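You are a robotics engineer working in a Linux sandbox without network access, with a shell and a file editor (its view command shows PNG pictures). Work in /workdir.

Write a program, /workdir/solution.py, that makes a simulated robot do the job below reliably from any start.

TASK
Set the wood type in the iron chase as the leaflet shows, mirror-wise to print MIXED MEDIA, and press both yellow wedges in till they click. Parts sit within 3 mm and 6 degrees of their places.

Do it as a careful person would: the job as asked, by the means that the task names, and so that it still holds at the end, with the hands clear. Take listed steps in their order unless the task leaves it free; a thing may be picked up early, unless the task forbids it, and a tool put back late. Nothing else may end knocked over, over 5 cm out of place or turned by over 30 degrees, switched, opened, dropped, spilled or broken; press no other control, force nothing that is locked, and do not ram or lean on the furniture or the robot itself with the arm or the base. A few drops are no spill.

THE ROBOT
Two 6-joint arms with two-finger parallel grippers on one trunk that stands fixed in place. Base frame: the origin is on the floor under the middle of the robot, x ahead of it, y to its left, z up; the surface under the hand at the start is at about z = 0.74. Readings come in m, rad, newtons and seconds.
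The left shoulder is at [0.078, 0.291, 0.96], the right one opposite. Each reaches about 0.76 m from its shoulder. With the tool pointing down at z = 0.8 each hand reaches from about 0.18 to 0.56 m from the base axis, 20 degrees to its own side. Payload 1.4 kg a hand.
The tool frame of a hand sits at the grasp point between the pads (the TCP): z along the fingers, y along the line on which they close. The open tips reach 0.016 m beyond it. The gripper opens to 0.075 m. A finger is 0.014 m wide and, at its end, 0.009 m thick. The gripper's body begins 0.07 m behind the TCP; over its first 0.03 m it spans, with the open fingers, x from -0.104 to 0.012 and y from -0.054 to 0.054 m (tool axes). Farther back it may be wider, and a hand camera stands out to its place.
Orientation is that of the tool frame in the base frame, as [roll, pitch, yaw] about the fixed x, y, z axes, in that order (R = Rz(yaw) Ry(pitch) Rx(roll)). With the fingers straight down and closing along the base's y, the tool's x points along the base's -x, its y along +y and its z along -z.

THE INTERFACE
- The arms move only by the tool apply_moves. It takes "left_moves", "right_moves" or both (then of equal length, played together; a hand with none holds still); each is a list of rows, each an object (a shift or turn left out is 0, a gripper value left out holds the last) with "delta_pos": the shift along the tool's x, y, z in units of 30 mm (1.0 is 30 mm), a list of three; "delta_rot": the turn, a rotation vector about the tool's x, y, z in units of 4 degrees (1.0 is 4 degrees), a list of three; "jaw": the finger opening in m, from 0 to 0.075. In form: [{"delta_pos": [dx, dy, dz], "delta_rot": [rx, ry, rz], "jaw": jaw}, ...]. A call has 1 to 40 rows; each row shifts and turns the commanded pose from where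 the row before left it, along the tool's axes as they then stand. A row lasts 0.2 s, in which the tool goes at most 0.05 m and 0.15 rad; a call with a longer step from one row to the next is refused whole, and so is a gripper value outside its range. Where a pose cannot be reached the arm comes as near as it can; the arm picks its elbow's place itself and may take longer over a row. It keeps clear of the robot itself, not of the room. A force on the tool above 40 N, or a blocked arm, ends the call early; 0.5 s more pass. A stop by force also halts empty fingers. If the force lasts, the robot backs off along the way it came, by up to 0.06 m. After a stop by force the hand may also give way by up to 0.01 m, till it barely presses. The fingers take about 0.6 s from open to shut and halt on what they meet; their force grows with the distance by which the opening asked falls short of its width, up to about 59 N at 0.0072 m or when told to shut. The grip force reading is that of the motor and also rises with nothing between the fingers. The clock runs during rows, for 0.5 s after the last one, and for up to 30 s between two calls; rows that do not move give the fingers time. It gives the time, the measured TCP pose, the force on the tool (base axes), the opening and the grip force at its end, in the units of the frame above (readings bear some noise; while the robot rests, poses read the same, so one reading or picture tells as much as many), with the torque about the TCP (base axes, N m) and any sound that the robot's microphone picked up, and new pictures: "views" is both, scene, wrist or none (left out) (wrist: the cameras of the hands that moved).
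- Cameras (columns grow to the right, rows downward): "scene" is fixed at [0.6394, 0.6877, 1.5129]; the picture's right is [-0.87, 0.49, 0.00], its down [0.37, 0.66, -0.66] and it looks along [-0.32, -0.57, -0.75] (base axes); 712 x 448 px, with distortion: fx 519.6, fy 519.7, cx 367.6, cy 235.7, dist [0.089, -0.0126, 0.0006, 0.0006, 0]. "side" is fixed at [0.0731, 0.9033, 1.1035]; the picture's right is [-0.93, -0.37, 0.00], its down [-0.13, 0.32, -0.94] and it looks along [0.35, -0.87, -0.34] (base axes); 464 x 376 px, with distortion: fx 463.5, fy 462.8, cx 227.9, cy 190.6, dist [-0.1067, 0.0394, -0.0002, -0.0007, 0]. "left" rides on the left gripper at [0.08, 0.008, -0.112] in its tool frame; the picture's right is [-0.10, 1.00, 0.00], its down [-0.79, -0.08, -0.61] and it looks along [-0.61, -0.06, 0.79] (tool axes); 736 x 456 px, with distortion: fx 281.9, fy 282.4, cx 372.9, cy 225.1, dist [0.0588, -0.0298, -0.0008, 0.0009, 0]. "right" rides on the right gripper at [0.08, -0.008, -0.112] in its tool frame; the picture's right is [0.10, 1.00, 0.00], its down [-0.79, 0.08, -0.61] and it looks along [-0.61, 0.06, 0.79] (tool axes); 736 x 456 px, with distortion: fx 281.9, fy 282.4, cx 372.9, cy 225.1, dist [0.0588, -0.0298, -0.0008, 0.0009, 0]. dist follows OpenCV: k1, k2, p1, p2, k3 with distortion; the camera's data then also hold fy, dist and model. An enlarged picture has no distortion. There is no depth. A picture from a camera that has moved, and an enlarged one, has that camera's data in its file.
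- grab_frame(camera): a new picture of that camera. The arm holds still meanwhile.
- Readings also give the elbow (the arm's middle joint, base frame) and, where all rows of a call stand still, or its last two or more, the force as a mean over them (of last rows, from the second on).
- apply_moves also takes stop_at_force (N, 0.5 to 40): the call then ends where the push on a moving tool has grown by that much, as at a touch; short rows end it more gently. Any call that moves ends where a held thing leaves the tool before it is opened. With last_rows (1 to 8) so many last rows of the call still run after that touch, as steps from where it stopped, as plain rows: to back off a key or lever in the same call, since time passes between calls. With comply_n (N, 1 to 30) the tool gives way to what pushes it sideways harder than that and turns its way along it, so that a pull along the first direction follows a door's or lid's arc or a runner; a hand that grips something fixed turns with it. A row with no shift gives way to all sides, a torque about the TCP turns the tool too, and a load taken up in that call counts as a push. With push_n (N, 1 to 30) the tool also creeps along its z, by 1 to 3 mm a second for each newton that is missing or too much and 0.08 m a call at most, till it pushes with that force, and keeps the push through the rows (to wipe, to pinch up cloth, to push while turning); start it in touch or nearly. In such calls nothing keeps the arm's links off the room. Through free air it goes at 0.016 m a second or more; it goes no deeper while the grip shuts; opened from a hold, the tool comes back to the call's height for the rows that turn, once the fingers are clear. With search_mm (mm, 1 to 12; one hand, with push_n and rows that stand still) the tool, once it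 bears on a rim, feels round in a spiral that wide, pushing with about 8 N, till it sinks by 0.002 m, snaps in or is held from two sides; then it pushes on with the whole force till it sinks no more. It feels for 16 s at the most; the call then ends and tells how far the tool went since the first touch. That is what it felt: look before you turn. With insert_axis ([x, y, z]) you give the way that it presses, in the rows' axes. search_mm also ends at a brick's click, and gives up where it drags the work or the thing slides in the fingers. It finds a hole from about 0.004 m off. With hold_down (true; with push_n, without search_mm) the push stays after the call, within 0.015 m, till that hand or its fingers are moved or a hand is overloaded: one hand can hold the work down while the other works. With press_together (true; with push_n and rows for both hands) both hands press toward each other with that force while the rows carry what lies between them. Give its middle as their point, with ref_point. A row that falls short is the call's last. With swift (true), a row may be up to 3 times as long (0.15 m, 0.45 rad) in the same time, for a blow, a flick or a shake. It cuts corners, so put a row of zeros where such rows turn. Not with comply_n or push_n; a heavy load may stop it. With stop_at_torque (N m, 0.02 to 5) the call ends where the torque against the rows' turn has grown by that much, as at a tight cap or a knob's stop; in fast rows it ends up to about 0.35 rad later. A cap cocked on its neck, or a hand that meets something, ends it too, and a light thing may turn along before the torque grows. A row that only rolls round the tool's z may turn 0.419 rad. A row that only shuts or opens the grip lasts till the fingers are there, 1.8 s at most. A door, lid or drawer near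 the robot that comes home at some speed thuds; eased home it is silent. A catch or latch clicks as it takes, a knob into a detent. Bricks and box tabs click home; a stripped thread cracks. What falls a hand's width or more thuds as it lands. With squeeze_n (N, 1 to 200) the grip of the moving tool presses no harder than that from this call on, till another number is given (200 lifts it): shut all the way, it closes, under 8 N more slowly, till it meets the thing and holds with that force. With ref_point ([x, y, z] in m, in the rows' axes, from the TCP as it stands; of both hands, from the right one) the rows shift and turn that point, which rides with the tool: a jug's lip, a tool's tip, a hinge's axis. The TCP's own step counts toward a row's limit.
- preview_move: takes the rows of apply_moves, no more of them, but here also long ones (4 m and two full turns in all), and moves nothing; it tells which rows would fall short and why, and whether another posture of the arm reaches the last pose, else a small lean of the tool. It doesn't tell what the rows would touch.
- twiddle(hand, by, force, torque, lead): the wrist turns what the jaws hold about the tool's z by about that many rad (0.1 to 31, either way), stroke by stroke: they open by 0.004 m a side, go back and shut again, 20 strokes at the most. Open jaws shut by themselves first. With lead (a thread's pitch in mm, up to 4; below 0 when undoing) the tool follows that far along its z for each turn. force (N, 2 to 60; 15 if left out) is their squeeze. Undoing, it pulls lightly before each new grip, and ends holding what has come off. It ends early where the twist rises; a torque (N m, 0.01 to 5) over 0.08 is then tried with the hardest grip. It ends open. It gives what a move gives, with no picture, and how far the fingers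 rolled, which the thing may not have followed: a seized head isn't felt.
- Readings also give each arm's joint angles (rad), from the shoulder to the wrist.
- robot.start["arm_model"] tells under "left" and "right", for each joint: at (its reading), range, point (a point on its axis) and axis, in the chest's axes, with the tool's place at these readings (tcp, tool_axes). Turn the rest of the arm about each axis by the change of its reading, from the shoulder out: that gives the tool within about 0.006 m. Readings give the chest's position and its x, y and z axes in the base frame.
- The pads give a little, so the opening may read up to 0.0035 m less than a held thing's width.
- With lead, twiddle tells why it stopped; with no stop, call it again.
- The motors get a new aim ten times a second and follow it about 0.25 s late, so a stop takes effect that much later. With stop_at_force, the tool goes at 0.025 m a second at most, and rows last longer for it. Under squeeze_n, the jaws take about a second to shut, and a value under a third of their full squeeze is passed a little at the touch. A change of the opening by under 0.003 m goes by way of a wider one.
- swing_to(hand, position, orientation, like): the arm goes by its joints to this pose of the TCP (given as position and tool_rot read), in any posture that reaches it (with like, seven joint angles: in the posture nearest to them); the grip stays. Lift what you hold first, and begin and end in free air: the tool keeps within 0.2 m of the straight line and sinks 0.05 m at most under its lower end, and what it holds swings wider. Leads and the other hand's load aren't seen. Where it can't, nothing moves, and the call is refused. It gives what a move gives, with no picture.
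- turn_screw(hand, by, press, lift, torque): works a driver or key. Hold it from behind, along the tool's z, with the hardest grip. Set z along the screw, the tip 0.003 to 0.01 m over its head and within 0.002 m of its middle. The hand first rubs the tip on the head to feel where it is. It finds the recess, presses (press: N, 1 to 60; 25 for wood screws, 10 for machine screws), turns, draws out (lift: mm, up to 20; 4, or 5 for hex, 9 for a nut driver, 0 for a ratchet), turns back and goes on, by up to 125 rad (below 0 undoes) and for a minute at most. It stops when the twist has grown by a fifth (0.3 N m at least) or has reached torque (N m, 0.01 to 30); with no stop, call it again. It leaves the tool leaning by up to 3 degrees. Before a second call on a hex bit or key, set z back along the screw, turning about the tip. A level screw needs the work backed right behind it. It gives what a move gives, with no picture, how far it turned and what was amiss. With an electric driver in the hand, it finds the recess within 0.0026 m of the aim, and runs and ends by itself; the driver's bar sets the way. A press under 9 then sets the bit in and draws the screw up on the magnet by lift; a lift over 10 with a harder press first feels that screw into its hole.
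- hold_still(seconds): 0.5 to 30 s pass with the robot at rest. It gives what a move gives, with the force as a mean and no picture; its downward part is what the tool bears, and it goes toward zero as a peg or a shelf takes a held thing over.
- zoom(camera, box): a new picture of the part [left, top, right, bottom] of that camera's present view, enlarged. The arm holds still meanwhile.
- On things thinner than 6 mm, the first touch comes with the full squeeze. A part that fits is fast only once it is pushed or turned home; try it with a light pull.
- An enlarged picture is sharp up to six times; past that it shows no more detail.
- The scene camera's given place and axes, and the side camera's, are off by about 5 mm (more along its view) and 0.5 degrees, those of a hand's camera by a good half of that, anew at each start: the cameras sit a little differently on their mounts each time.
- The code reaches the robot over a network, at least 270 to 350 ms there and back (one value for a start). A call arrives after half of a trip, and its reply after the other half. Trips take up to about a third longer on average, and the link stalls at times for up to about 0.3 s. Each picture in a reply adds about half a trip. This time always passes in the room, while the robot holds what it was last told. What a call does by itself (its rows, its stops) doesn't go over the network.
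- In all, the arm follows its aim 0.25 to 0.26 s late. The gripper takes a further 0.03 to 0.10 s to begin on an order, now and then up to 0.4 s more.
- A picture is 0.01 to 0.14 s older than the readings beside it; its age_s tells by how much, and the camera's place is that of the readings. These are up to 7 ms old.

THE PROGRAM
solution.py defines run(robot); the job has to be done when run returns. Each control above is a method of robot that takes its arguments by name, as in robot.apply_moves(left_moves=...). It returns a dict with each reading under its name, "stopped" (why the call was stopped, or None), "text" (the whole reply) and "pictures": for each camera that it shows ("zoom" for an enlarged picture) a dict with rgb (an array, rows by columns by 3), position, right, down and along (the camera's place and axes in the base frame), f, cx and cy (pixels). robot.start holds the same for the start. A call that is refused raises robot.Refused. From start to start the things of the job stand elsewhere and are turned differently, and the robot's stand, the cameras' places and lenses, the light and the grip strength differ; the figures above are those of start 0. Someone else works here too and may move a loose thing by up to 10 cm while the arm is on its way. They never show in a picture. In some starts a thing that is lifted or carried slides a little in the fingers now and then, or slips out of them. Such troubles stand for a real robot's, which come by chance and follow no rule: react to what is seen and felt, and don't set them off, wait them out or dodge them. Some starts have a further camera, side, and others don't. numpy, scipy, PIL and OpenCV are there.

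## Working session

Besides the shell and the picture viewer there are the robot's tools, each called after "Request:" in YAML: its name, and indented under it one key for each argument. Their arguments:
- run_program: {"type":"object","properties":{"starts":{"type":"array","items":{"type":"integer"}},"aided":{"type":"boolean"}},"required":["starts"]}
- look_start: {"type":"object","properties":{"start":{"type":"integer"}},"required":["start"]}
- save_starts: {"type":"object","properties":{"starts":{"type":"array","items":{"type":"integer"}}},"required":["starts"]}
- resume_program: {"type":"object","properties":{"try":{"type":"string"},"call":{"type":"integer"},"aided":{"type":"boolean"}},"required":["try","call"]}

Start 0 reads:
time_s: 0.0
left_position: [0.288, 0.1726, 1.0051]
left_tool_rot: [3.138, 0.011, 3.14]
left_contact_force: [0.2, 0.1, 0.2]
left_torque: [-0.05, 0.01, 0.0]
left_finger_gap: 0.0751
left_gripper_force: 0.0
left_joint angles: [0.442, 0.103, 0.0, 1.616, 1.414, 1.578, 0.44]
left_elbow: [0.1015, 0.2793, 1.2231]
right_position: [0.2647, -0.0693, 0.9956]
right_tool_rot: [-3.138, 0.007, -3.137]
right_contact_force: [0.5, -0.2, -0.1]
right_torque: [-0.02, -0.02, 0.01]
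right_finger_gap: 0.0748
right_gripper_force: 0.0
right_joint angles: [0.752, 0.258, 0.0, 1.47, 1.412, 1.578, 0.747]
right_elbow: [0.1232, -0.2402, 1.2156]
chest position: [0.0002, -0.0002, 0.96]
chest axes: [[1.0, 0.0, 0.0], [0.0, 1.0, 0.0], [0.0, 0.0, 1.0]]
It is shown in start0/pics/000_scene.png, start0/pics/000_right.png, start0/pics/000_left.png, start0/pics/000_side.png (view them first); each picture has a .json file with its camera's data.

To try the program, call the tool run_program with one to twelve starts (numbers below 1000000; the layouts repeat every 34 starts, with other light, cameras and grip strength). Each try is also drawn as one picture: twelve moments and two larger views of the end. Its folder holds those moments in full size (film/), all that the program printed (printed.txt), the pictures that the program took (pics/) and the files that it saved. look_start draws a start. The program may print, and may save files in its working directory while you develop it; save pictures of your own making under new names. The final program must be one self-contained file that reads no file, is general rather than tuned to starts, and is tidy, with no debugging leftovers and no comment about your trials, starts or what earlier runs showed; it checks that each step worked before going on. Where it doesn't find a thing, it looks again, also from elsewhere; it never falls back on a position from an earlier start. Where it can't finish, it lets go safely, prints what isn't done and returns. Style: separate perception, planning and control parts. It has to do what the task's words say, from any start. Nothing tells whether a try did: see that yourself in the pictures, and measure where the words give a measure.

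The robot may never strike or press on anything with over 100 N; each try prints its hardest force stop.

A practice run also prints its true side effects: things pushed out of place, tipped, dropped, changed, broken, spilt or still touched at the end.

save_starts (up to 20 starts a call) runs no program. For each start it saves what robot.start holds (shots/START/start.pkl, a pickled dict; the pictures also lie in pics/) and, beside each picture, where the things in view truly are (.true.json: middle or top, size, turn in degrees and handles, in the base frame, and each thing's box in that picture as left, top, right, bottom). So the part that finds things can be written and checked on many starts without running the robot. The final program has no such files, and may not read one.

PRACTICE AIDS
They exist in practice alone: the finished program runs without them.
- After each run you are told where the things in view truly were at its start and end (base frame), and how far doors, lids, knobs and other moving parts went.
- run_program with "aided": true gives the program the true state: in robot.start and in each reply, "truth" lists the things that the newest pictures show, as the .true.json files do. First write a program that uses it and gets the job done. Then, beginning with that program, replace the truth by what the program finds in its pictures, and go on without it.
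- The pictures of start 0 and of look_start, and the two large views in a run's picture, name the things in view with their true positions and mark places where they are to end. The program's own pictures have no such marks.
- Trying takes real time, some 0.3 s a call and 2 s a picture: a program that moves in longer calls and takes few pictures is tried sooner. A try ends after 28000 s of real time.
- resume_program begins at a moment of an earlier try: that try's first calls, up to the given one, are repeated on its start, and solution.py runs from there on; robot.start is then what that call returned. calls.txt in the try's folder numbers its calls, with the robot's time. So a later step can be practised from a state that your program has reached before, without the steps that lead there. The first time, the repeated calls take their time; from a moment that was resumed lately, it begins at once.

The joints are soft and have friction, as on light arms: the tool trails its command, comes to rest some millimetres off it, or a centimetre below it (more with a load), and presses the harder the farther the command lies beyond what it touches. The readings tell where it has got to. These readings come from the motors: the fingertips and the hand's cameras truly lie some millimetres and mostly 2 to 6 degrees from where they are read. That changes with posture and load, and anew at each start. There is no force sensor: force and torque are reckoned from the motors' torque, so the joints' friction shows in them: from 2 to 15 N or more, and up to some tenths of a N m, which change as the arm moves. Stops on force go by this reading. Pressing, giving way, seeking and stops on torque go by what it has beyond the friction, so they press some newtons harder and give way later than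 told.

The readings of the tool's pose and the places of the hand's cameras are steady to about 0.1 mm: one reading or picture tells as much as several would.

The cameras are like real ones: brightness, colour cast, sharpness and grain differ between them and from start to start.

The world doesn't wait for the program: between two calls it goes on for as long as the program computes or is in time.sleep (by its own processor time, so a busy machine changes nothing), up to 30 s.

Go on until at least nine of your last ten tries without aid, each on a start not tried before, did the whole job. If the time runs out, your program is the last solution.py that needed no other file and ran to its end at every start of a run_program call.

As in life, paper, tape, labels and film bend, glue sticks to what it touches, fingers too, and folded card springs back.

```bash
cd /workdir; ls -laR . | head -50; cat start0/pics/*.json; nproc; free -g; python3 -c "import cv2, scipy, numpy; print(cv2.__version__, scipy.__version__, numpy.__version__)"
```

```text
.:
total 16
drwxr-xr-x  4 agent agent 4096 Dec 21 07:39 .
drwxr-xr-x 22 root  root  4096 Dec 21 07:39 ..
drwxr-xr-x  2 agent agent 4096 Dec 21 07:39 pics
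drwxr-xr-x  3 agent agent 4096 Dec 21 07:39 start0

./pics:
total 8
drwxr-xr-x 2 agent agent 4096 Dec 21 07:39 .
drwxr-xr-x 4 agent agent 4096 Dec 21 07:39 ..

./start0:
total 12
drwxr-xr-x 3 agent agent 4096 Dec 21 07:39 .
drwxr-xr-x 4 agent agent 4096 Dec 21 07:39 ..
drwxr-xr-x 2 agent agent 4096 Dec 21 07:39 pics

./start0/pics:
total 1608
drwxr-xr-x 2 agent agent   4096 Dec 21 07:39 .
drwxr-xr-x 3 agent agent   4096 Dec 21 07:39 ..
-rw-r--r-- 1 agent agent    276 Jan  1  1970 000_left.json
-rw-r--r-- 1 agent agent 432546 Jan  1  1970 000_left.png
-rw-r--r-- 1 agent agent    276 Jan  1  1970 000_right.json
-rw-r--r-- 1 agent agent 444465 Jan  1  1970 000_right.png
-rw-r--r-- 1 agent agent    273 Jan  1  1970 000_scene.json
-rw-r--r-- 1 agent agent 482825 Jan  1  1970 000_scene.png
-rw-r--r-- 1 agent agent    276 Jan  1  1970 000_side.json
-rw-r--r-- 1 agent agent 254104 Jan  1  1970 000_side.png
{"position": [0.2081, 0.1814, 1.1151], "right": [0.0996, 0.995, 0.0036], "down": [0.781, -0.0804, 0.6194], "along": [0.6166, -0.0589, -0.7851], "f": 281.9, "cx": 372.9, "cy": 225.1, "fy": 282.4, "dist": [0.0588, -0.0298, -0.0008, 0.0009, 0], "model": "radial", "age_s": 0.103}{"position": [0.1841, -0.0769, 1.106], "right": [-0.1021, 0.9948, -0.0037], "down": [0.7828, 0.0827, 0.6168], "along": [0.6139, 0.06, -0.7871], "f": 281.9, "cx": 372.9, "cy": 225.1, "fy": 282.4, "dist": [0.0588, -0.0298, -0.0008, 0.0009, 0], "model": "radial", "age_s": 0.105}{"position": [0.6394, 0.6877, 1.5129], "right": [-0.8709, 0.4915, 0.0], "down": [0.371, 0.6575, -0.6558], "along": [-0.3223, -0.5711, -0.7549], "f": 519.6, "cx": 367.6, "cy": 235.7, "fy": 519.7, "dist": [0.089, -0.0126, 0.0006, 0.0006, 0], "model": "radial", "age_s": 0.13}{"position": [0.0731, 0.9033, 1.1035], "right": [-0.929, -0.37,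 0.0], "down": [-0.1276, 0.3203, -0.9387], "along": [0.3473, -0.8721, -0.3448], "f": 463.5, "cx": 227.9, "cy": 190.6, "fy": 462.8, "dist": [-0.1067, 0.0394, -0.0002, -0.0007, 0], "model": "radial", "age_s": 0.106}2
               total        used        free      shared  buff/cache   available
Mem:               3           0           3           0           0           3
Swap:              0           0           0
4.12.0 1.16.1 2.3.5
```

View /workdir/start0/pics/000_scene.png

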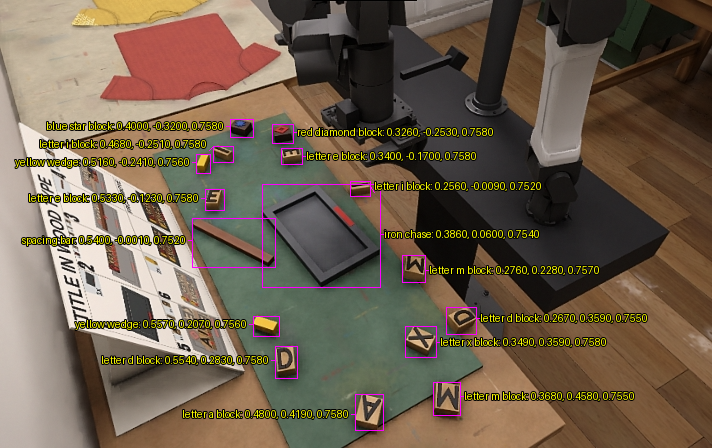

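View /workdir/start0/pics/000_right.png

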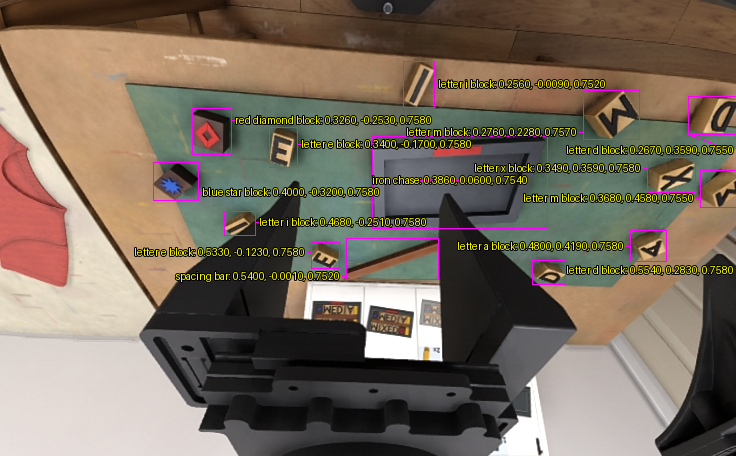

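View /workdir/start0/pics/000_left.png

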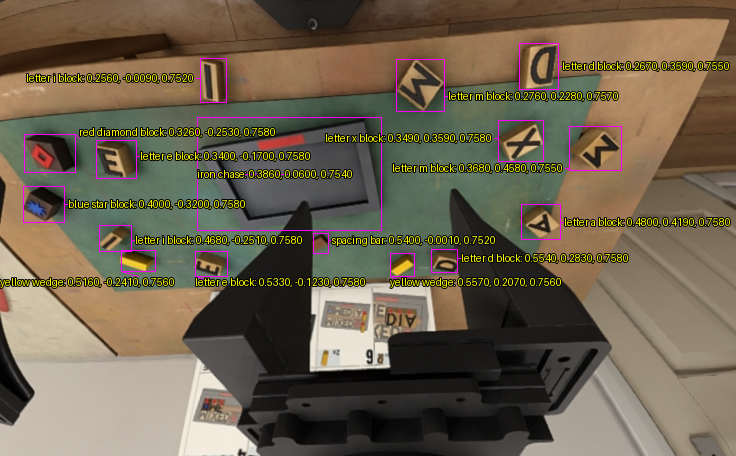

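View /workdir/start0/pics/000_side.png

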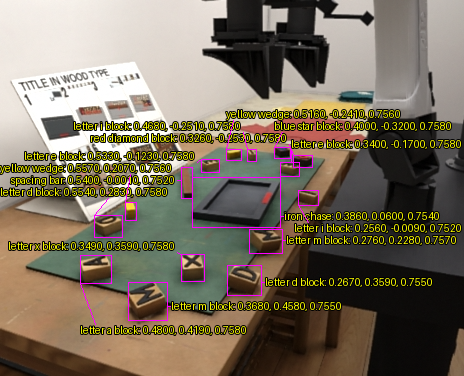

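Request:
save_starts:
  starts: [0,1,2,3,4,5,6,7,8,9,10,11,12,13,14,15,16,17,18,19]

```text
shots/0: start.pkl, pics/000_scene.true.json, pics/000_right.true.json, pics/000_left.true.json, pics/000_side.true.json
shots/1: start.pkl, pics/000_scene.true.json, pics/000_right.true.json, pics/000_left.true.json, pics/000_side.true.json
shots/2: start.pkl, pics/000_scene.true.json, pics/000_right.true.json, pics/000_left.true.json, pics/000_side.true.json
shots/3: start.pkl, pics/000_scene.true.json, pics/000_right.true.json, pics/000_left.true.json, pics/000_side.true.json
shots/4: start.pkl, pics/000_scene.true.json, pics/000_right.true.json, pics/000_left.true.json, pics/000_side.true.json
shots/5: start.pkl, pics/000_scene.true.json, pics/000_right.true.json, pics/000_left.true.json, pics/000_side.true.json
shots/6: start.pkl, pics/000_scene.true.json, pics/000_right.true.json, pics/000_left.true.json, pics/000_side.true.json
shots/7: start.pkl, pics/000_scene.true.json, pics/000_right.true.json, pics/000_left.true.json, pics/000_side.true.json
shots/8: start.pkl, pics/000_scene.true.json, pics/000_right.true.json, pics/000_left.true.json, pics/000_side.true.json
shots/9: start.pkl, pics/000_scene.true.json, pics/000_right.true.json, pics/000_left.true.json, pics/000_side.true.json
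shots/10: start.pkl, pics/000_scene.true.json, pics/000_right.true.json, pics/000_left.true.json, pics/000_side.true.json
shots/11: start.pkl, pics/000_scene.true.json, pics/000_right.true.json, pics/000_left.true.json, pics/000_side.true.json
shots/12: start.pkl, pics/000_scene.true.json, pics/000_right.true.json, pics/000_left.true.json, pics/000_side.true.json
shots/13: start.pkl, pics/000_scene.true.json, pics/000_right.true.json, pics/000_left.true.json, pics/000_side.true.json
shots/14: start.pkl, pics/000_scene.true.json, pics/000_right.true.json, pics/000_left.true.json, pics/000_side.true.json
shots/15: start.pkl, pics/000_scene.true.json, pics/000_right.true.json, pics/000_left.true.json, pics/000_side.true.json
shots/16: start.pkl, pics/000_scene.true.json, pics/000_right.true.json, pics/000_left.true.json, pics/000_side.true.json
shots/17: start.pkl, pics/000_scene.true.json, pics/000_right.true.json, pics/000_left.true.json, pics/000_side.true.json
shots/18: start.pkl, pics/000_scene.true.json, pics/000_right.true.json, pics/000_left.true.json, pics/000_side.true.json
shots/19: start.pkl, pics/000_scene.true.json, pics/000_right.true.json, pics/000_left.true.json, pics/000_side.true.json
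```

Request:
look_start:
  start: 1

```text
time_s: 0.0
left_position: [0.3092, 0.1238, 0.9901]
left_tool_rot: [-3.133, 0.002, 3.138]
left_contact_force: [-0.1, 0.9, -0.4]
left_torque: [0.01, -0.03, 0.03]
left_finger_gap: 0.075
left_gripper_force: 0.2
left_joint angles: [0.538, 0.265, 0.0, 1.484, 1.388, 1.564, 0.534]
left_elbow: [0.135, 0.2567, 1.2159]
right_position: [0.2993, -0.1449, 0.9633]
right_tool_rot: [3.133, 0.0, -3.138]
right_contact_force: [-0.3, 0.1, -0.1]
right_torque: [0.02, -0.03, 0.01]
right_finger_gap: 0.0748
right_gripper_force: 0.0
right_joint angles: [0.497, 0.19, 0.0, 1.681, 1.265, 1.564, 0.494]
right_elbow: [0.1243, -0.2654, 1.2192]
chest position: [-0.0002, 0.0, 0.9601]
chest axes: [[1.0, 0.0004, 0.0], [-0.0004, 1.0, 0.0], [0.0, 0.0, 1.0]]
pictures: runs/002_start1/pics/000_scene.png, runs/002_start1/pics/000_right.png, runs/002_start1/pics/000_left.png, runs/002_start1/pics/000_side.png
```

```bash
cd /workdir; ls -R shots/0 runs; cat shots/0/pics/000_scene.true.json; echo; python3 -c "
import pickle
s=pickle.load(open('shots/0/start.pkl','rb'))
for k,v in s.items():
    if k=='pictures':
        for c,p in v.items(): print(c,{a:(b.shape if a=='rgb' else b) for a,b in p.items()})
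    else: print(k,repr(v))
"
```

```text
runs:
002_start1

runs/002_start1:
pics

runs/002_start1/pics:
000_left.json
000_left.png
000_right.json
000_right.png
000_scene.json
000_scene.png
000_side.json
000_side.png

shots/0:
pics
start.pkl

shots/0/pics:
000_left.json
000_left.png
000_left.true.json
000_right.json
000_right.png
000_right.true.json
000_scene.json
000_scene.png
000_scene.true.json
000_side.json
000_side.png
000_side.true.json
{"time_s": 0.0, "things": [{"name": "iron chase", "centre": [0.386, 0.06, 0.754], "size": [0.22, 0.131, 0.016], "yaw": -84.0, "tilt": 0, "foot_top_z": [0.746, 0.762], "box": [262, 184, 380, 287]}, {"name": "letter m block", "centre": [0.368, 0.458, 0.755], "size": [0.036, 0.04, 0.023], "yaw": -37.0, "tilt": 8, "foot_top_z": [0.74, 0.771], "box": [433, 382, 460, 415]}, {"name": "letter i block", "centre": [0.256, -0.009, 0.752], "size": [0.017, 0.04, 0.023], "yaw": 72.0, "tilt": 0, "foot_top_z": [0.74, 0.763], "box": [350, 181, 370, 196]}, {"name": "letter x block", "centre": [0.349, 0.359, 0.758], "size": [0.03, 0.04, 0.023], "yaw": -149.0, "tilt": 0, "foot_top_z": [0.746, 0.769], "box": [405, 326, 436, 357]}, {"name": "letter e block", "centre": [0.34, -0.17, 0.758], "size": [0.025, 0.04, 0.023], "yaw": -106.0, "tilt": 0, "foot_top_z": [0.746, 0.769], "box": [281, 148, 302, 164]}, {"name": "letter d block", "centre": [0.267, 0.359, 0.755], "size": [0.028, 0.04, 0.023], "yaw": 93.0, "tilt": 11, "foot_top_z": [0.74, 0.77], "box": [446, 307, 476, 334]}, {"name": "red diamond block", "centre": [0.326, -0.253, 0.758], "size": [0.034, 0.04, 0.023], "yaw": 75.0, "tilt": 0, "foot_top_z": [0.746, 0.769], "box": [272, 124, 293, 143]}, {"name": "blue star block", "centre": [0.4, -0.32, 0.758], "size": [0.031, 0.04, 0.023], "yaw": 39.0, "tilt":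 0, "foot_top_z": [0.746, 0.769], "box": [230, 119, 253, 137]}, {"name": "letter m block", "centre": [0.276, 0.228, 0.757], "size": [0.036, 0.04, 0.023], "yaw": -39.0, "tilt": 12, "foot_top_z": [0.74, 0.773], "box": [402, 255, 425, 282]}, {"name": "letter e block", "centre": [0.533, -0.123, 0.758], "size": [0.025, 0.04, 0.023], "yaw": -31.0, "tilt": 0, "foot_top_z": [0.746, 0.769], "box": [205, 189, 224, 210]}, {"name": "letter d block", "centre": [0.554, 0.283, 0.758], "size": [0.028, 0.04, 0.023], "yaw": -19.0, "tilt": 0, "foot_top_z": [0.746, 0.769], "box": [275, 346, 297, 378]}, {"name": "letter i block", "centre": [0.468, -0.251, 0.758], "size": [0.017, 0.04, 0.023], "yaw": -148.0, "tilt": 0, "foot_top_z": [0.746, 0.769], "box": [213, 146, 233, 162]}, {"name": "letter a block", "centre": [0.48, 0.419, 0.758], "size": [0.033, 0.04, 0.023], "yaw": -44.0, "tilt": 0, "foot_top_z": [0.746, 0.769], "box": [355, 394, 383, 430]}, {"name": "spacing bar", "centre": [0.54, -0.001, 0.752], "size": [0.186, 0.018, 0.013], "yaw": -61.0, "tilt": 0, "foot_top_z": [0.746, 0.759], "box": [192, 218, 275, 267]}, {"name": "yellow wedge", "centre": [0.557, 0.207, 0.756], "size": [0.016, 0.038, 0.021], "yaw": 40.0, "tilt": 0, "foot_top_z": [0.746, 0.767], "box": [253, 316, 279, 336]}, {"name": "yellow wedge", "centre": [0.516, -0.241, 0.756], "size": [0.016, 0.038, 0.021], "yaw": 146.0, "tilt": 0, "foot_top_z": [0.746, 0.767], "box": [196, 154, 210, 173]}]}
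stopped None
text 'time_s: 0.0\nleft_position: [0.288, 0.1726, 1.0051]\nleft_tool_rot: [3.138, 0.011, 3.14]\nleft_contact_force: [0.2, 0.1, 0.2]\nleft_torque: [-0.05, 0.01, 0.0]\nleft_finger_gap: 0.0751\nleft_gripper_force: 0.0\nleft_joint angles: [0.442, 0.103, 0.0, 1.616, 1.414, 1.578, 0.44]\nleft_elbow: [0.1015, 0.2793, 1.2231]\nright_position: [0.2647, -0.0693, 0.9956]\nright_tool_rot: [-3.138, 0.007, -3.137]\nright_contact_force: [0.5, -0.2, -0.1]\nright_torque: [-0.02, -0.02, 0.01]\nright_finger_gap: 0.0748\nright_gripper_force: 0.0\nright_joint angles: [0.752, 0.258, 0.0, 1.47, 1.412, 1.578, 0.747]\nright_elbow: [0.1232, -0.2402, 1.2156]\nchest position: [0.0002, -0.0002, 0.96]\nchest axes: [[1.0, 0.0, 0.0], [0.0, 1.0, 0.0], [0.0, 0.0, 1.0]]'
time_s 0.0
left_position [0.288, 0.1726, 1.0051]
left_tool_rot [3.138, 0.011, 3.14]
left_contact_force [0.2, 0.1, 0.2]
left_torque [-0.05, 0.01, 0.0]
left_finger_gap 0.0751
left_gripper_force 0.0
left_joint angles [0.442, 0.103, 0.0, 1.616, 1.414, 1.578, 0.44]
left_elbow [0.1015, 0.2793, 1.2231]
right_position [0.2647, -0.0693, 0.9956]
right_tool_rot [-3.138, 0.007, -3.137]
right_contact_force [0.5, -0.2, -0.1]
right_torque [-0.02, -0.02, 0.01]
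right_finger_gap 0.0748
right_gripper_force 0.0
right_joint angles [0.752, 0.258, 0.0, 1.47, 1.412, 1.578, 0.747]
right_elbow [0.1232, -0.2402, 1.2156]
chest position [0.0002, -0.0002, 0.96]
chest axes [[1.0, 0.0, 0.0], [0.0, 1.0, 0.0], [0.0, 0.0, 1.0]]
scene {'position': array([0.6394, 0.6877, 1.5129]), 'right': array([-0.8709,  0.4915,  0.    ]), 'down': array([ 0.371 ,  0.6575, -0.6558]), 'along': array([-0.3223, -0.5711, -0.7549]), 'f': 519.6, 'cx': 367.6, 'cy': 235.7, 'fy': 519.7, 'dist': array([ 0.089 , -0.0126,  0.0006,  0.0006,  0.    ]), 'model': 'radial', 'age_s': 0.13, 'rgb': (448, 712, 3)}
right {'position': array([ 0.1841, -0.0769,  1.106 ]), 'right': array([-0.1021,  0.9948, -0.0037]), 'down': array([0.7828, 0.0827, 0.6168]), 'along': array([ 0.6139,  0.06  , -0.7871]), 'f': 281.9, 'cx': 372.9, 'cy': 225.1, 'fy': 282.4, 'dist': array([ 0.0588, -0.0298, -0.0008,  0.0009,  0.    ]), 'model': 'radial', 'age_s': 0.105, 'rgb': (456, 736, 3)}
left {'position': array([0.2081, 0.1814, 1.1151]), 'right': array([0.0996, 0.995 , 0.0036]), 'down': array([ 0.781 , -0.0804,  0.6194]), 'along': array([ 0.6166, -0.0589, -0.7851]), 'f': 281.9, 'cx': 372.9, 'cy': 225.1, 'fy': 282.4, 'dist': array([ 0.0588, -0.0298, -0.0008,  0.0009,  0.    ]), 'model': 'radial', 'age_s': 0.103, 'rgb': (456, 736, 3)}
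side {'position': array([0.0731, 0.9033, 1.1035]), 'right': array([-0.929, -0.37 ,  0.   ]), 'down': array([-0.1276,  0.3203, -0.9387]), 'along': array([ 0.3473, -0.8721, -0.3448]), 'f': 463.5, 'cx': 227.9, 'cy': 190.6, 'fy': 462.8, 'dist': array([-0.1067,  0.0394, -0.0002, -0.0007,  0.    ]), 'model': 'radial', 'age_s': 0.106, 'rgb': (376, 464, 3)}
arm_model {'left': {'at': [0.44209, 0.10367, 0.0, 1.61565, 1.41424, 1.57778, 0.44], 'range': [[-2.58309, 3.01942], [-1.53589, 2.05949], [0.0, 0.0], [0.03491, 3.05433], [-1.53589, 1.53589], [0.03491, 3.10669], [-2.05949, 2.05949]], 'point': [[0.06, 0.3, -0.0409], [0.0781, 0.2914, 0.0], [0.0781, 0.2914, 0.0], [0.1027, 0.2797, 0.2626], [0.3298, 0.1723, 0.2857], [0.366, 0.1551, 0.212], [0.3307, 0.1721, 0.1764]], 'axis': [[0.0, 0.0, -1.0], [0.4278, 0.9039, 0.0], [0.0, 0.0, 0.0], [0.4278, 0.9039, 0.0], [0.4278, 0.9039, 0.0], [0.9038, -0.4278, 0.0081], [-0.0103, -0.0028, 0.9999]], 'slides': [False, False, False, False, False, False, False], 'tcp': [0.2881, 0.1726, 0.0449], 'tool_axes': [[-0.9999, 0.0021, -0.0103], [0.0021, 1.0, 0.0028], [0.0103, 0.0028, -0.9999]]}, 'right': {'at': [0.75154, 0.25796, 0.0, 1.46957, 1.4111, 1.57778, 0.74665], 'range': [[-2.58309, 3.01942], [-1.53589, 2.05949], [0.0, 0.0], [0.03491, 3.05433], [-1.53589, 1.53589], [0.03491, 3.10669], [-2.05949, 2.05949]], 'point': [[0.06, -0.3, -0.0409], [0.0746, -0.2863, 0.0], [0.0746, -0.2863, 0.0], [0.1238, -0.2403, 0.2553], [0.3075, -0.0687, 0.2763], [0.3365, -0.0416, 0.2024], [0.3079, -0.0687, 0.167]], 'axis': [[0.0, 0.0, 1.0], [-0.6827, 0.7307, 0.0], [0.0, 0.0, 0.0], [-0.6827, 0.7307, 0.0], [-0.6827, 0.7307, 0.0], [-0.7307, -0.6827, -0.0028], [0.0069, -0.0032, -1.0]], 'slides': [False, False, False, False, False, False, False], 'tcp': [0.2648, -0.0693, 0.0357], 'tool_axes':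 [[-1.0, -0.0048, -0.0068], [-0.0048, 1.0, -0.0032], [0.0069, -0.0032, -1.0]]}}
```

View /workdir/runs/002_start1/pics/000_scene.png

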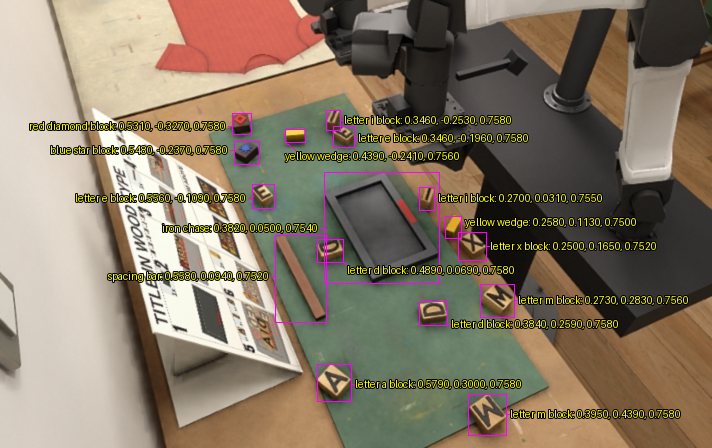

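```bash
cd /workdir; cat > solution.py <<'EOF'
import numpy as np, pickle
from scipy.spatial.transform import Rotation as Rot
from PIL import Image

def rows_to(p0,R0,p1,R1,step=0.03,ang=0.1):
    rv=Rot.from_matrix(R0.T@R1).as_rotvec()
    n=int(max(1,np.ceil(np.linalg.norm(p1-p0)/step),np.ceil(np.linalg.norm(rv)/ang)))
    rows=[];R=R0
    for i in range(n):
        rows.append({"delta_pos":list(R.T@(p1-p0)/n/0.03),"delta_rot":list(rv/n/np.radians(4))})
        R=R@Rot.from_rotvec(rv/n).as_matrix()
    return rows
def run(robot):
    s=robot.start
    print(dir(robot))
    z=robot.zoom(camera="scene",box=[0,100,270,448])
    print(z.keys()); print(z['text'])
    p0=np.array(s['left_position']);R0=Rot.from_euler('xyz',s['left_tool_rot']).as_matrix()
    R1=Rot.from_euler('y',-35,degrees=True).as_matrix()@np.diag([-1,1,-1.])
    r=robot.apply_moves(left_moves=rows_to(p0,R0,np.array([0.45,0.15,0.98]),R1),views="wrist")
    print(r['text'])
    print({k:v for k,v in r['pictures']['left'].items() if k!='rgb'})
    z=robot.zoom(camera="left",box=[150,0,586,270])
    print({k:(v if k!='rgb' else v.shape) for k,v in z['pictures']['zoom'].items()})
    for b in ([150,0,370,140],[370,0,590,140],[150,130,370,270],[370,130,590,270]):
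        z=robot.zoom(camera="left",box=b)
    print(z['text'])
EOF
```

```text
(no output)
```

Request:
run_program:
  starts: [0]
  aided: true

```text
start 0: the program ran to its end; ended at 6 s after 7 calls; force stops 0; side effects: none; picture: runs/003_start0/film.png
truly, at the start (base frame, m): iron chase middle [0.386, 0.06, 0.754], turned -84.0 degrees; letter m block middle [0.368, 0.458, 0.755], turned -37.0 degrees; letter i block middle [0.256, -0.009, 0.752], turned 72.0 degrees; letter x block middle [0.349, 0.359, 0.758], turned -149.0 degrees; letter e block middle [0.34, -0.17, 0.758], turned -106.0 degrees; letter d block middle [0.267, 0.359, 0.755], turned 93.0 degrees; red diamond block middle [0.326, -0.253, 0.758], turned 75.0 degrees; blue star block middle [0.4, -0.32, 0.758], turned 39.0 degrees; letter m block middle [0.276, 0.228, 0.757], turned -39.0 degrees; letter e block middle [0.533, -0.123, 0.758], turned -31.0 degrees; letter d block middle [0.554, 0.283, 0.758], turned -19.0 degrees; letter i block middle [0.468, -0.251, 0.758], turned -148.0 degrees; letter a block middle [0.48, 0.419, 0.758], turned -44.0 degrees; spacing bar middle [0.54, -0.001, 0.752], turned -61.0 degrees; yellow wedge middle [0.557, 0.207, 0.756], turned 40.0 degrees; yellow wedge middle [0.516, -0.241, 0.756], turned 146.0 degrees
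truly, at the end (base frame, m): iron chase middle [0.386, 0.06, 0.754], turned -84.0 degrees; letter m block middle [0.368, 0.458, 0.755], turned -37.0 degrees; letter i block middle [0.256, -0.009, 0.752], turned 72.0 degrees; letter x block middle [0.349, 0.359, 0.758], turned -149.0 degrees; letter e block middle [0.34, -0.17, 0.758], turned -106.0 degrees; letter d block middle [0.267, 0.359, 0.755], turned 93.0 degrees; red diamond block middle [0.326, -0.253, 0.758], turned 75.0 degrees; blue star block middle [0.4, -0.32, 0.758], turned 39.0 degrees; letter m block middle [0.276, 0.228, 0.757], turned -39.0 degrees; letter e block middle [0.533, -0.123, 0.758], turned -31.0 degrees; letter d block middle [0.554, 0.283, 0.758], turned -19.0 degrees; letter i block middle [0.468, -0.251, 0.758], turned -148.0 degrees; letter a block middle [0.48, 0.419, 0.758], turned -44.0 degrees; spacing bar middle [0.54, -0.001, 0.752], turned -61.0 degrees; yellow wedge middle [0.557, 0.207, 0.756], turned 40.0 degrees; yellow wedge middle [0.516, -0.241, 0.756], turned 146.0 degrees
['Refused', '__class__', '__delattr__', '__dict__', '__dir__', '__doc__', '__eq__', '__firstlineno__', '__format__', '__ge__', '__getattr__', '__getattribute__', '__getstate__', '__gt__', '__hash__', '__init__', '__init_subclass__', '__le__', '__lt__', '__module__', '__ne__', '__new__', '__reduce__', '__reduce_ex__', '__repr__', '__setattr__', '__sizeof__', '__static_attributes__', '__str__', '__subclasshook__', '__weakref__', '_answer', '_n', 'start']
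dict_keys(['stopped', 'text', '1.31 times; it has an f, cx and cy of its own', 'truth', 'pictures'])
1.31 times; it has an f, cx and cy of its own
time_s: 2.6
left_position: [0.447, 0.148, 0.987]
left_tool_rot: [-3.129, 0.609, 3.142]
left_contact_force: [-1.8, 1.2, 0.8]
left_torque: [-0.02, 0.07, 0.04]
left_finger_gap: 0.0751
left_gripper_force: 0.0
left_joint angles: [0.429, 0.185, 0.0, 1.66, 0.726, 1.799, 0.358]
left_elbow: [0.1216, 0.2697, 1.2209]
right_position: [0.2648, -0.0695, 0.9956]
right_tool_rot: [-3.138, 0.007, -3.138]
right_contact_force: [-0.2, 0.0, 0.2]
right_torque: [0.0, 0.03, -0.01]
right_finger_gap: 0.0748
right_gripper_force: 0.0
right_joint angles: [0.75, 0.258, 0.0, 1.47, 1.41, 1.578, 0.747]
right_elbow: [0.1232, -0.2402, 1.2156]
left joints allow a turn about the tool's z of: [2.443, -1.745]
chest position: [0.0002, -0.0002, 0.96]
chest axes: [[1.0, 0.0, 0.0], [0.0, 1.0, 0.0], [0.0, 0.0, 1.0]]
{'position': array([0.3189, 0.158 , 1.032 ]), 'right': array([0.0868, 0.9952, 0.0457]), 'down': array([ 0.2944, -0.0695,  0.9532]), 'along': array([ 0.9518, -0.0694, -0.299 ]), 'f': 281.9, 'cx': 372.9, 'cy': 225.1, 'fy': 282.4, 'dist': array([ 0.0588, -0.0298, -0.0008,  0.0009,  0.    ]), 'model': 'radial', 'age_s': 0.107}
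{'position': array([0.3192, 0.1581, 1.0314]), 'right': array([0.0862, 0.9952, 0.0462]), 'down': array([ 0.2962, -0.0699,  0.9526]), 'along': array([ 0.9513, -0.0684, -0.3008]), 'f': 485.8, 'cx': 376.5, 'cy': 377.2, 'age_s': 0.113, 'rgb': (454, 736, 3)}
3.27 times; it has an f, cx and cy of its own
```

```bash
cd /workdir; ls -R runs/003_start0; cat runs/003_start0/calls.txt
```

```text
runs/003_start0:
calls.txt
film
film.png
pics
printed.txt
solution.py

runs/003_start0/film:
00_0s.png
01_0s.png
02_0s.png
03_6s.png
04_6s.png
05_6s.png
06_6s.png
07_6s.png
08_6s.png
09_6s.png
10_6s.png
11_6s.png

runs/003_start0/pics:
000_left.json
000_left.png
000_right.json
000_right.png
000_scene.json
000_scene.png
000_side.json
000_side.png
001_zoom.json
001_zoom.png
002_left.json
002_left.png
003_zoom.json
003_zoom.png
004_zoom.json
004_zoom.png
005_zoom.json
005_zoom.png
006_zoom.json
006_zoom.png
007_zoom.json
007_zoom.png
1 0.3 s zoom
2 2.6 s apply_moves
3 3.2 s zoom
4 3.8 s zoom
5 4.4 s zoom
6 5.0 s zoom
7 5.6 s zoom
```

View /workdir/runs/003_start0/film.png

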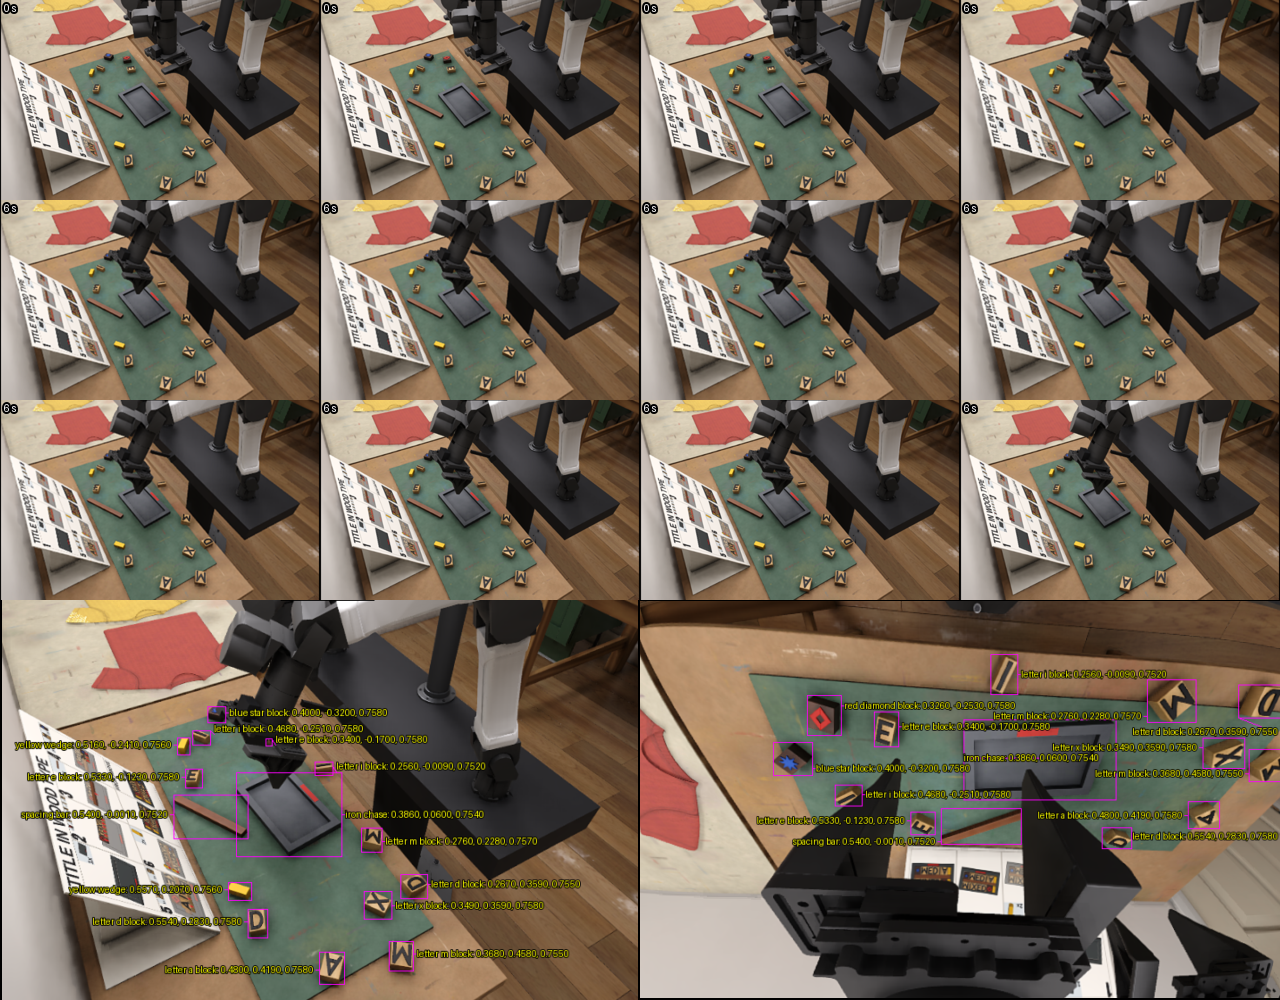

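```bash
cd /workdir; python3 -c "
from PIL import Image
a=[Image.open(f'runs/003_start0/pics/{n}.png').rotate(180) for n in ['002_left','003_zoom']]
im=Image.new('RGB',(736*2,456));[im.paste(x,(736*i,0)) for i,x in enumerate(a)];im.save('pics/a.png')"
```

```text
(no output)
```

View /workdir/pics/a.png

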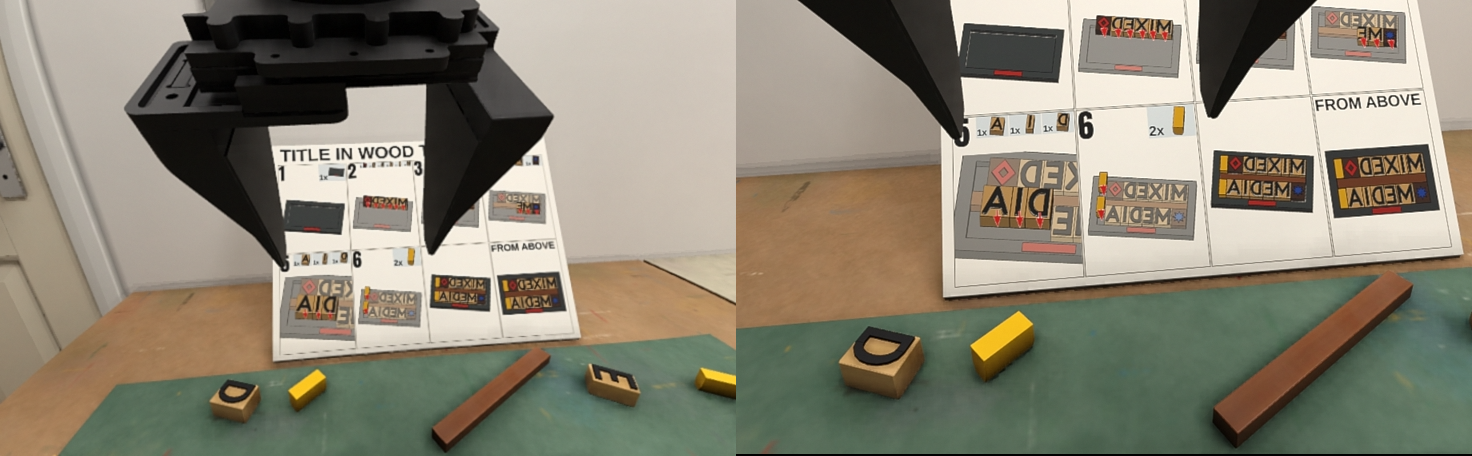

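```bash
cd /workdir; python3 - <<'EOF'
s=open('solution.py').read()
s=s[:s.index('def run')]+'''
def run(robot):
    s=robot.start
    p0=np.array(s['left_position']);R0=Rot.from_euler('xyz',s['left_tool_rot']).as_matrix()
    R1=Rot.from_euler('y',-48,degrees=True).as_matrix()@np.diag([-1,1,-1.])
    p1=np.array([0.60,0.12,1.05])
    r=robot.apply_moves(left_moves=rows_to(p0,R0,p1,R1),views="wrist")
    print(r['text'])
    for y in (0,90):
      for x in (170,290,410):
        z=robot.zoom(camera="left",box=[x,y,x+180,y+112])
'''
open('solution.py','w').write(s)
EOF
```

```text
(no output)
```

Request:
run_program:
  starts: [0]
  aided: true

```text
start 0: the program ran to its end; ended at 7 s after 7 calls; force stops 0; side effects: none; picture: runs/004_start0/film.png
truly, at the start (base frame, m): iron chase middle [0.386, 0.06, 0.754], turned -84.0 degrees; letter m block middle [0.368, 0.458, 0.755], turned -37.0 degrees; letter i block middle [0.256, -0.009, 0.752], turned 72.0 degrees; letter x block middle [0.349, 0.359, 0.758], turned -149.0 degrees; letter e block middle [0.34, -0.17, 0.758], turned -106.0 degrees; letter d block middle [0.267, 0.359, 0.755], turned 93.0 degrees; red diamond block middle [0.326, -0.253, 0.758], turned 75.0 degrees; blue star block middle [0.4, -0.32, 0.758], turned 39.0 degrees; letter m block middle [0.276, 0.228, 0.757], turned -39.0 degrees; letter e block middle [0.533, -0.123, 0.758], turned -31.0 degrees; letter d block middle [0.554, 0.283, 0.758], turned -19.0 degrees; letter i block middle [0.468, -0.251, 0.758], turned -148.0 degrees; letter a block middle [0.48, 0.419, 0.758], turned -44.0 degrees; spacing bar middle [0.54, -0.001, 0.752], turned -61.0 degrees; yellow wedge middle [0.557, 0.207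, 0.756], turned 40.0 degrees; yellow wedge middle [0.516, -0.241, 0.756], turned 146.0 degrees
truly, at the end (base frame, m): iron chase middle [0.386, 0.06, 0.754], turned -84.0 degrees; letter m block middle [0.368, 0.458, 0.755], turned -37.0 degrees; letter i block middle [0.256, -0.009, 0.752], turned 72.0 degrees; letter x block middle [0.349, 0.359, 0.758], turned -149.0 degrees; letter e block middle [0.34, -0.17, 0.758], turned -106.0 degrees; letter d block middle [0.267, 0.359, 0.755], turned 93.0 degrees; red diamond block middle [0.326, -0.253, 0.758], turned 75.0 degrees; blue star block middle [0.4, -0.32, 0.758], turned 39.0 degrees; letter m block middle [0.276, 0.228, 0.757], turned -39.0 degrees; letter e block middle [0.533, -0.123, 0.758], turned -31.0 degrees; letter d block middle [0.554, 0.283, 0.758], turned -19.0 degrees; letter i block middle [0.468, -0.251, 0.758], turned -148.0 degrees; letter a block middle [0.48, 0.419, 0.758], turned -44.0 degrees; spacing bar middle [0.54, -0.001, 0.752], turned -61.0 degrees; yellow wedge middle [0.557, 0.207, 0.756], turned 40.0 degrees; yellow wedge middle [0.516, -0.241, 0.756], turned 146.0 degrees
time_s: 3.1
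left_position: [0.5964, 0.1165, 1.0519]
left_tool_rot: [-3.128, 0.833, -3.135]
left_contact_force: [-6.7, 3.3, -3.4]
left_torque: [-0.04, 0.01, 0.04]
left_finger_gap: 0.0751
left_gripper_force: 0.0
left_joint angles: [0.389, 0.693, 0.0, 0.773, 0.88, 1.847, 0.274]
left_elbow: [0.2346, 0.2267, 1.1639]
right_position: [0.2648, -0.0694, 0.9956]
right_tool_rot: [-3.138, 0.007, -3.137]
right_contact_force: [-0.1, 0.0, 0.2]
right_torque: [0.0, 0.02, -0.01]
right_finger_gap: 0.0748
right_gripper_force: 0.0
right_joint angles: [0.75, 0.258, 0.0, 1.47, 1.41, 1.578, 0.747]
right_elbow: [0.1232, -0.2402, 1.2156]
left joints allow a turn about the tool's z of: [2.269, -1.745]
chest position: [0.0002, -0.0002, 0.96]
chest axes: [[1.0, 0.0, 0.0], [0.0, 1.0, 0.0], [0.0, 0.0, 1.0]]
```

```bash
cd /workdir; d=$(ls -d runs/*|tail -1); ls $d/pics; python3 -c "
from PIL import Image
Image.open('$d/pics/001_left.png').rotate(180).resize((1472,912),Image.LANCZOS).save('pics/a.png')"
```

```text
000_left.json
000_left.png
000_right.json
000_right.png
000_scene.json
000_scene.png
000_side.json
000_side.png
001_left.json
001_left.png
002_zoom.json
002_zoom.png
003_zoom.json
003_zoom.png
004_zoom.json
004_zoom.png
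005_zoom.json
005_zoom.png
007_zoom.json
007_zoom.png
008_zoom.json
008_zoom.png
```

View /workdir/pics/a.png

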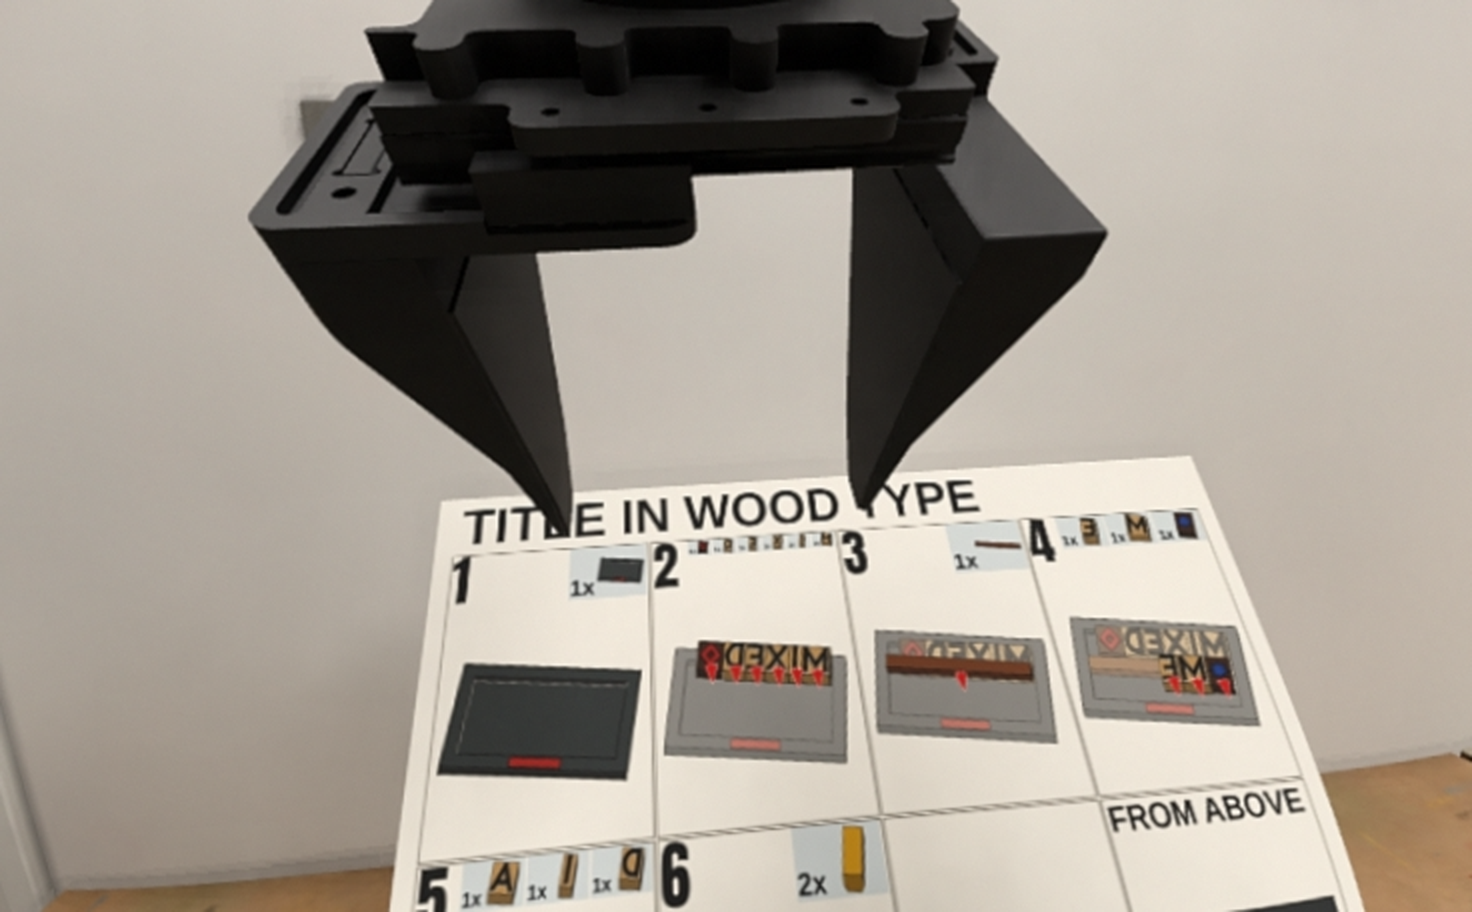

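```bash
cd /workdir; python3 - <<'EOF'
s=open('solution.py').read()
s=s[:s.index('def run')]+'''
def run(robot):
    s=robot.start
    p0=np.array(s['left_position']);R0=Rot.from_euler('xyz',s['left_tool_rot']).as_matrix()
    def go(p,pitch):
        nonlocal p0,R0
        R1=Rot.from_euler('y',-pitch,degrees=True).as_matrix()@np.diag([-1,1,-1.])
        p1=np.array(p)
        r=robot.apply_moves(left_moves=rows_to(p0,R0,p1,R1),views="wrist")
        p0,R0=p1,R1
        print(r['text'])
    go([0.60,0.0,0.93],40)
    robot.zoom(camera="left",box=[250,30,510,190])
    go([0.60,0.14,0.93],40)
    robot.zoom(camera="left",box=[250,30,510,190])
    go([0.43,0.07,0.85],0)
    robot.zoom(camera="left",box=[200,0,560,220])
    go([0.57,0.207,0.80],0)
    robot.zoom(camera="left",box=[290,60,480,180])
'''
open('solution.py','w').write(s)
EOF
d=$(ls -d runs/*|tail -1); python3 -c "
from PIL import Image
a=[Image.open(f'$d/pics/{n}_zoom.png').rotate(180) for n in ['008','007','005','004','003','002']]
im=Image.new('RGB',(736*3,456*2));[im.paste(x,(736*(i%3),456*(i//3))) for i,x in enumerate(a)];im.save('pics/a.png')"
```

```text
(no output)
```

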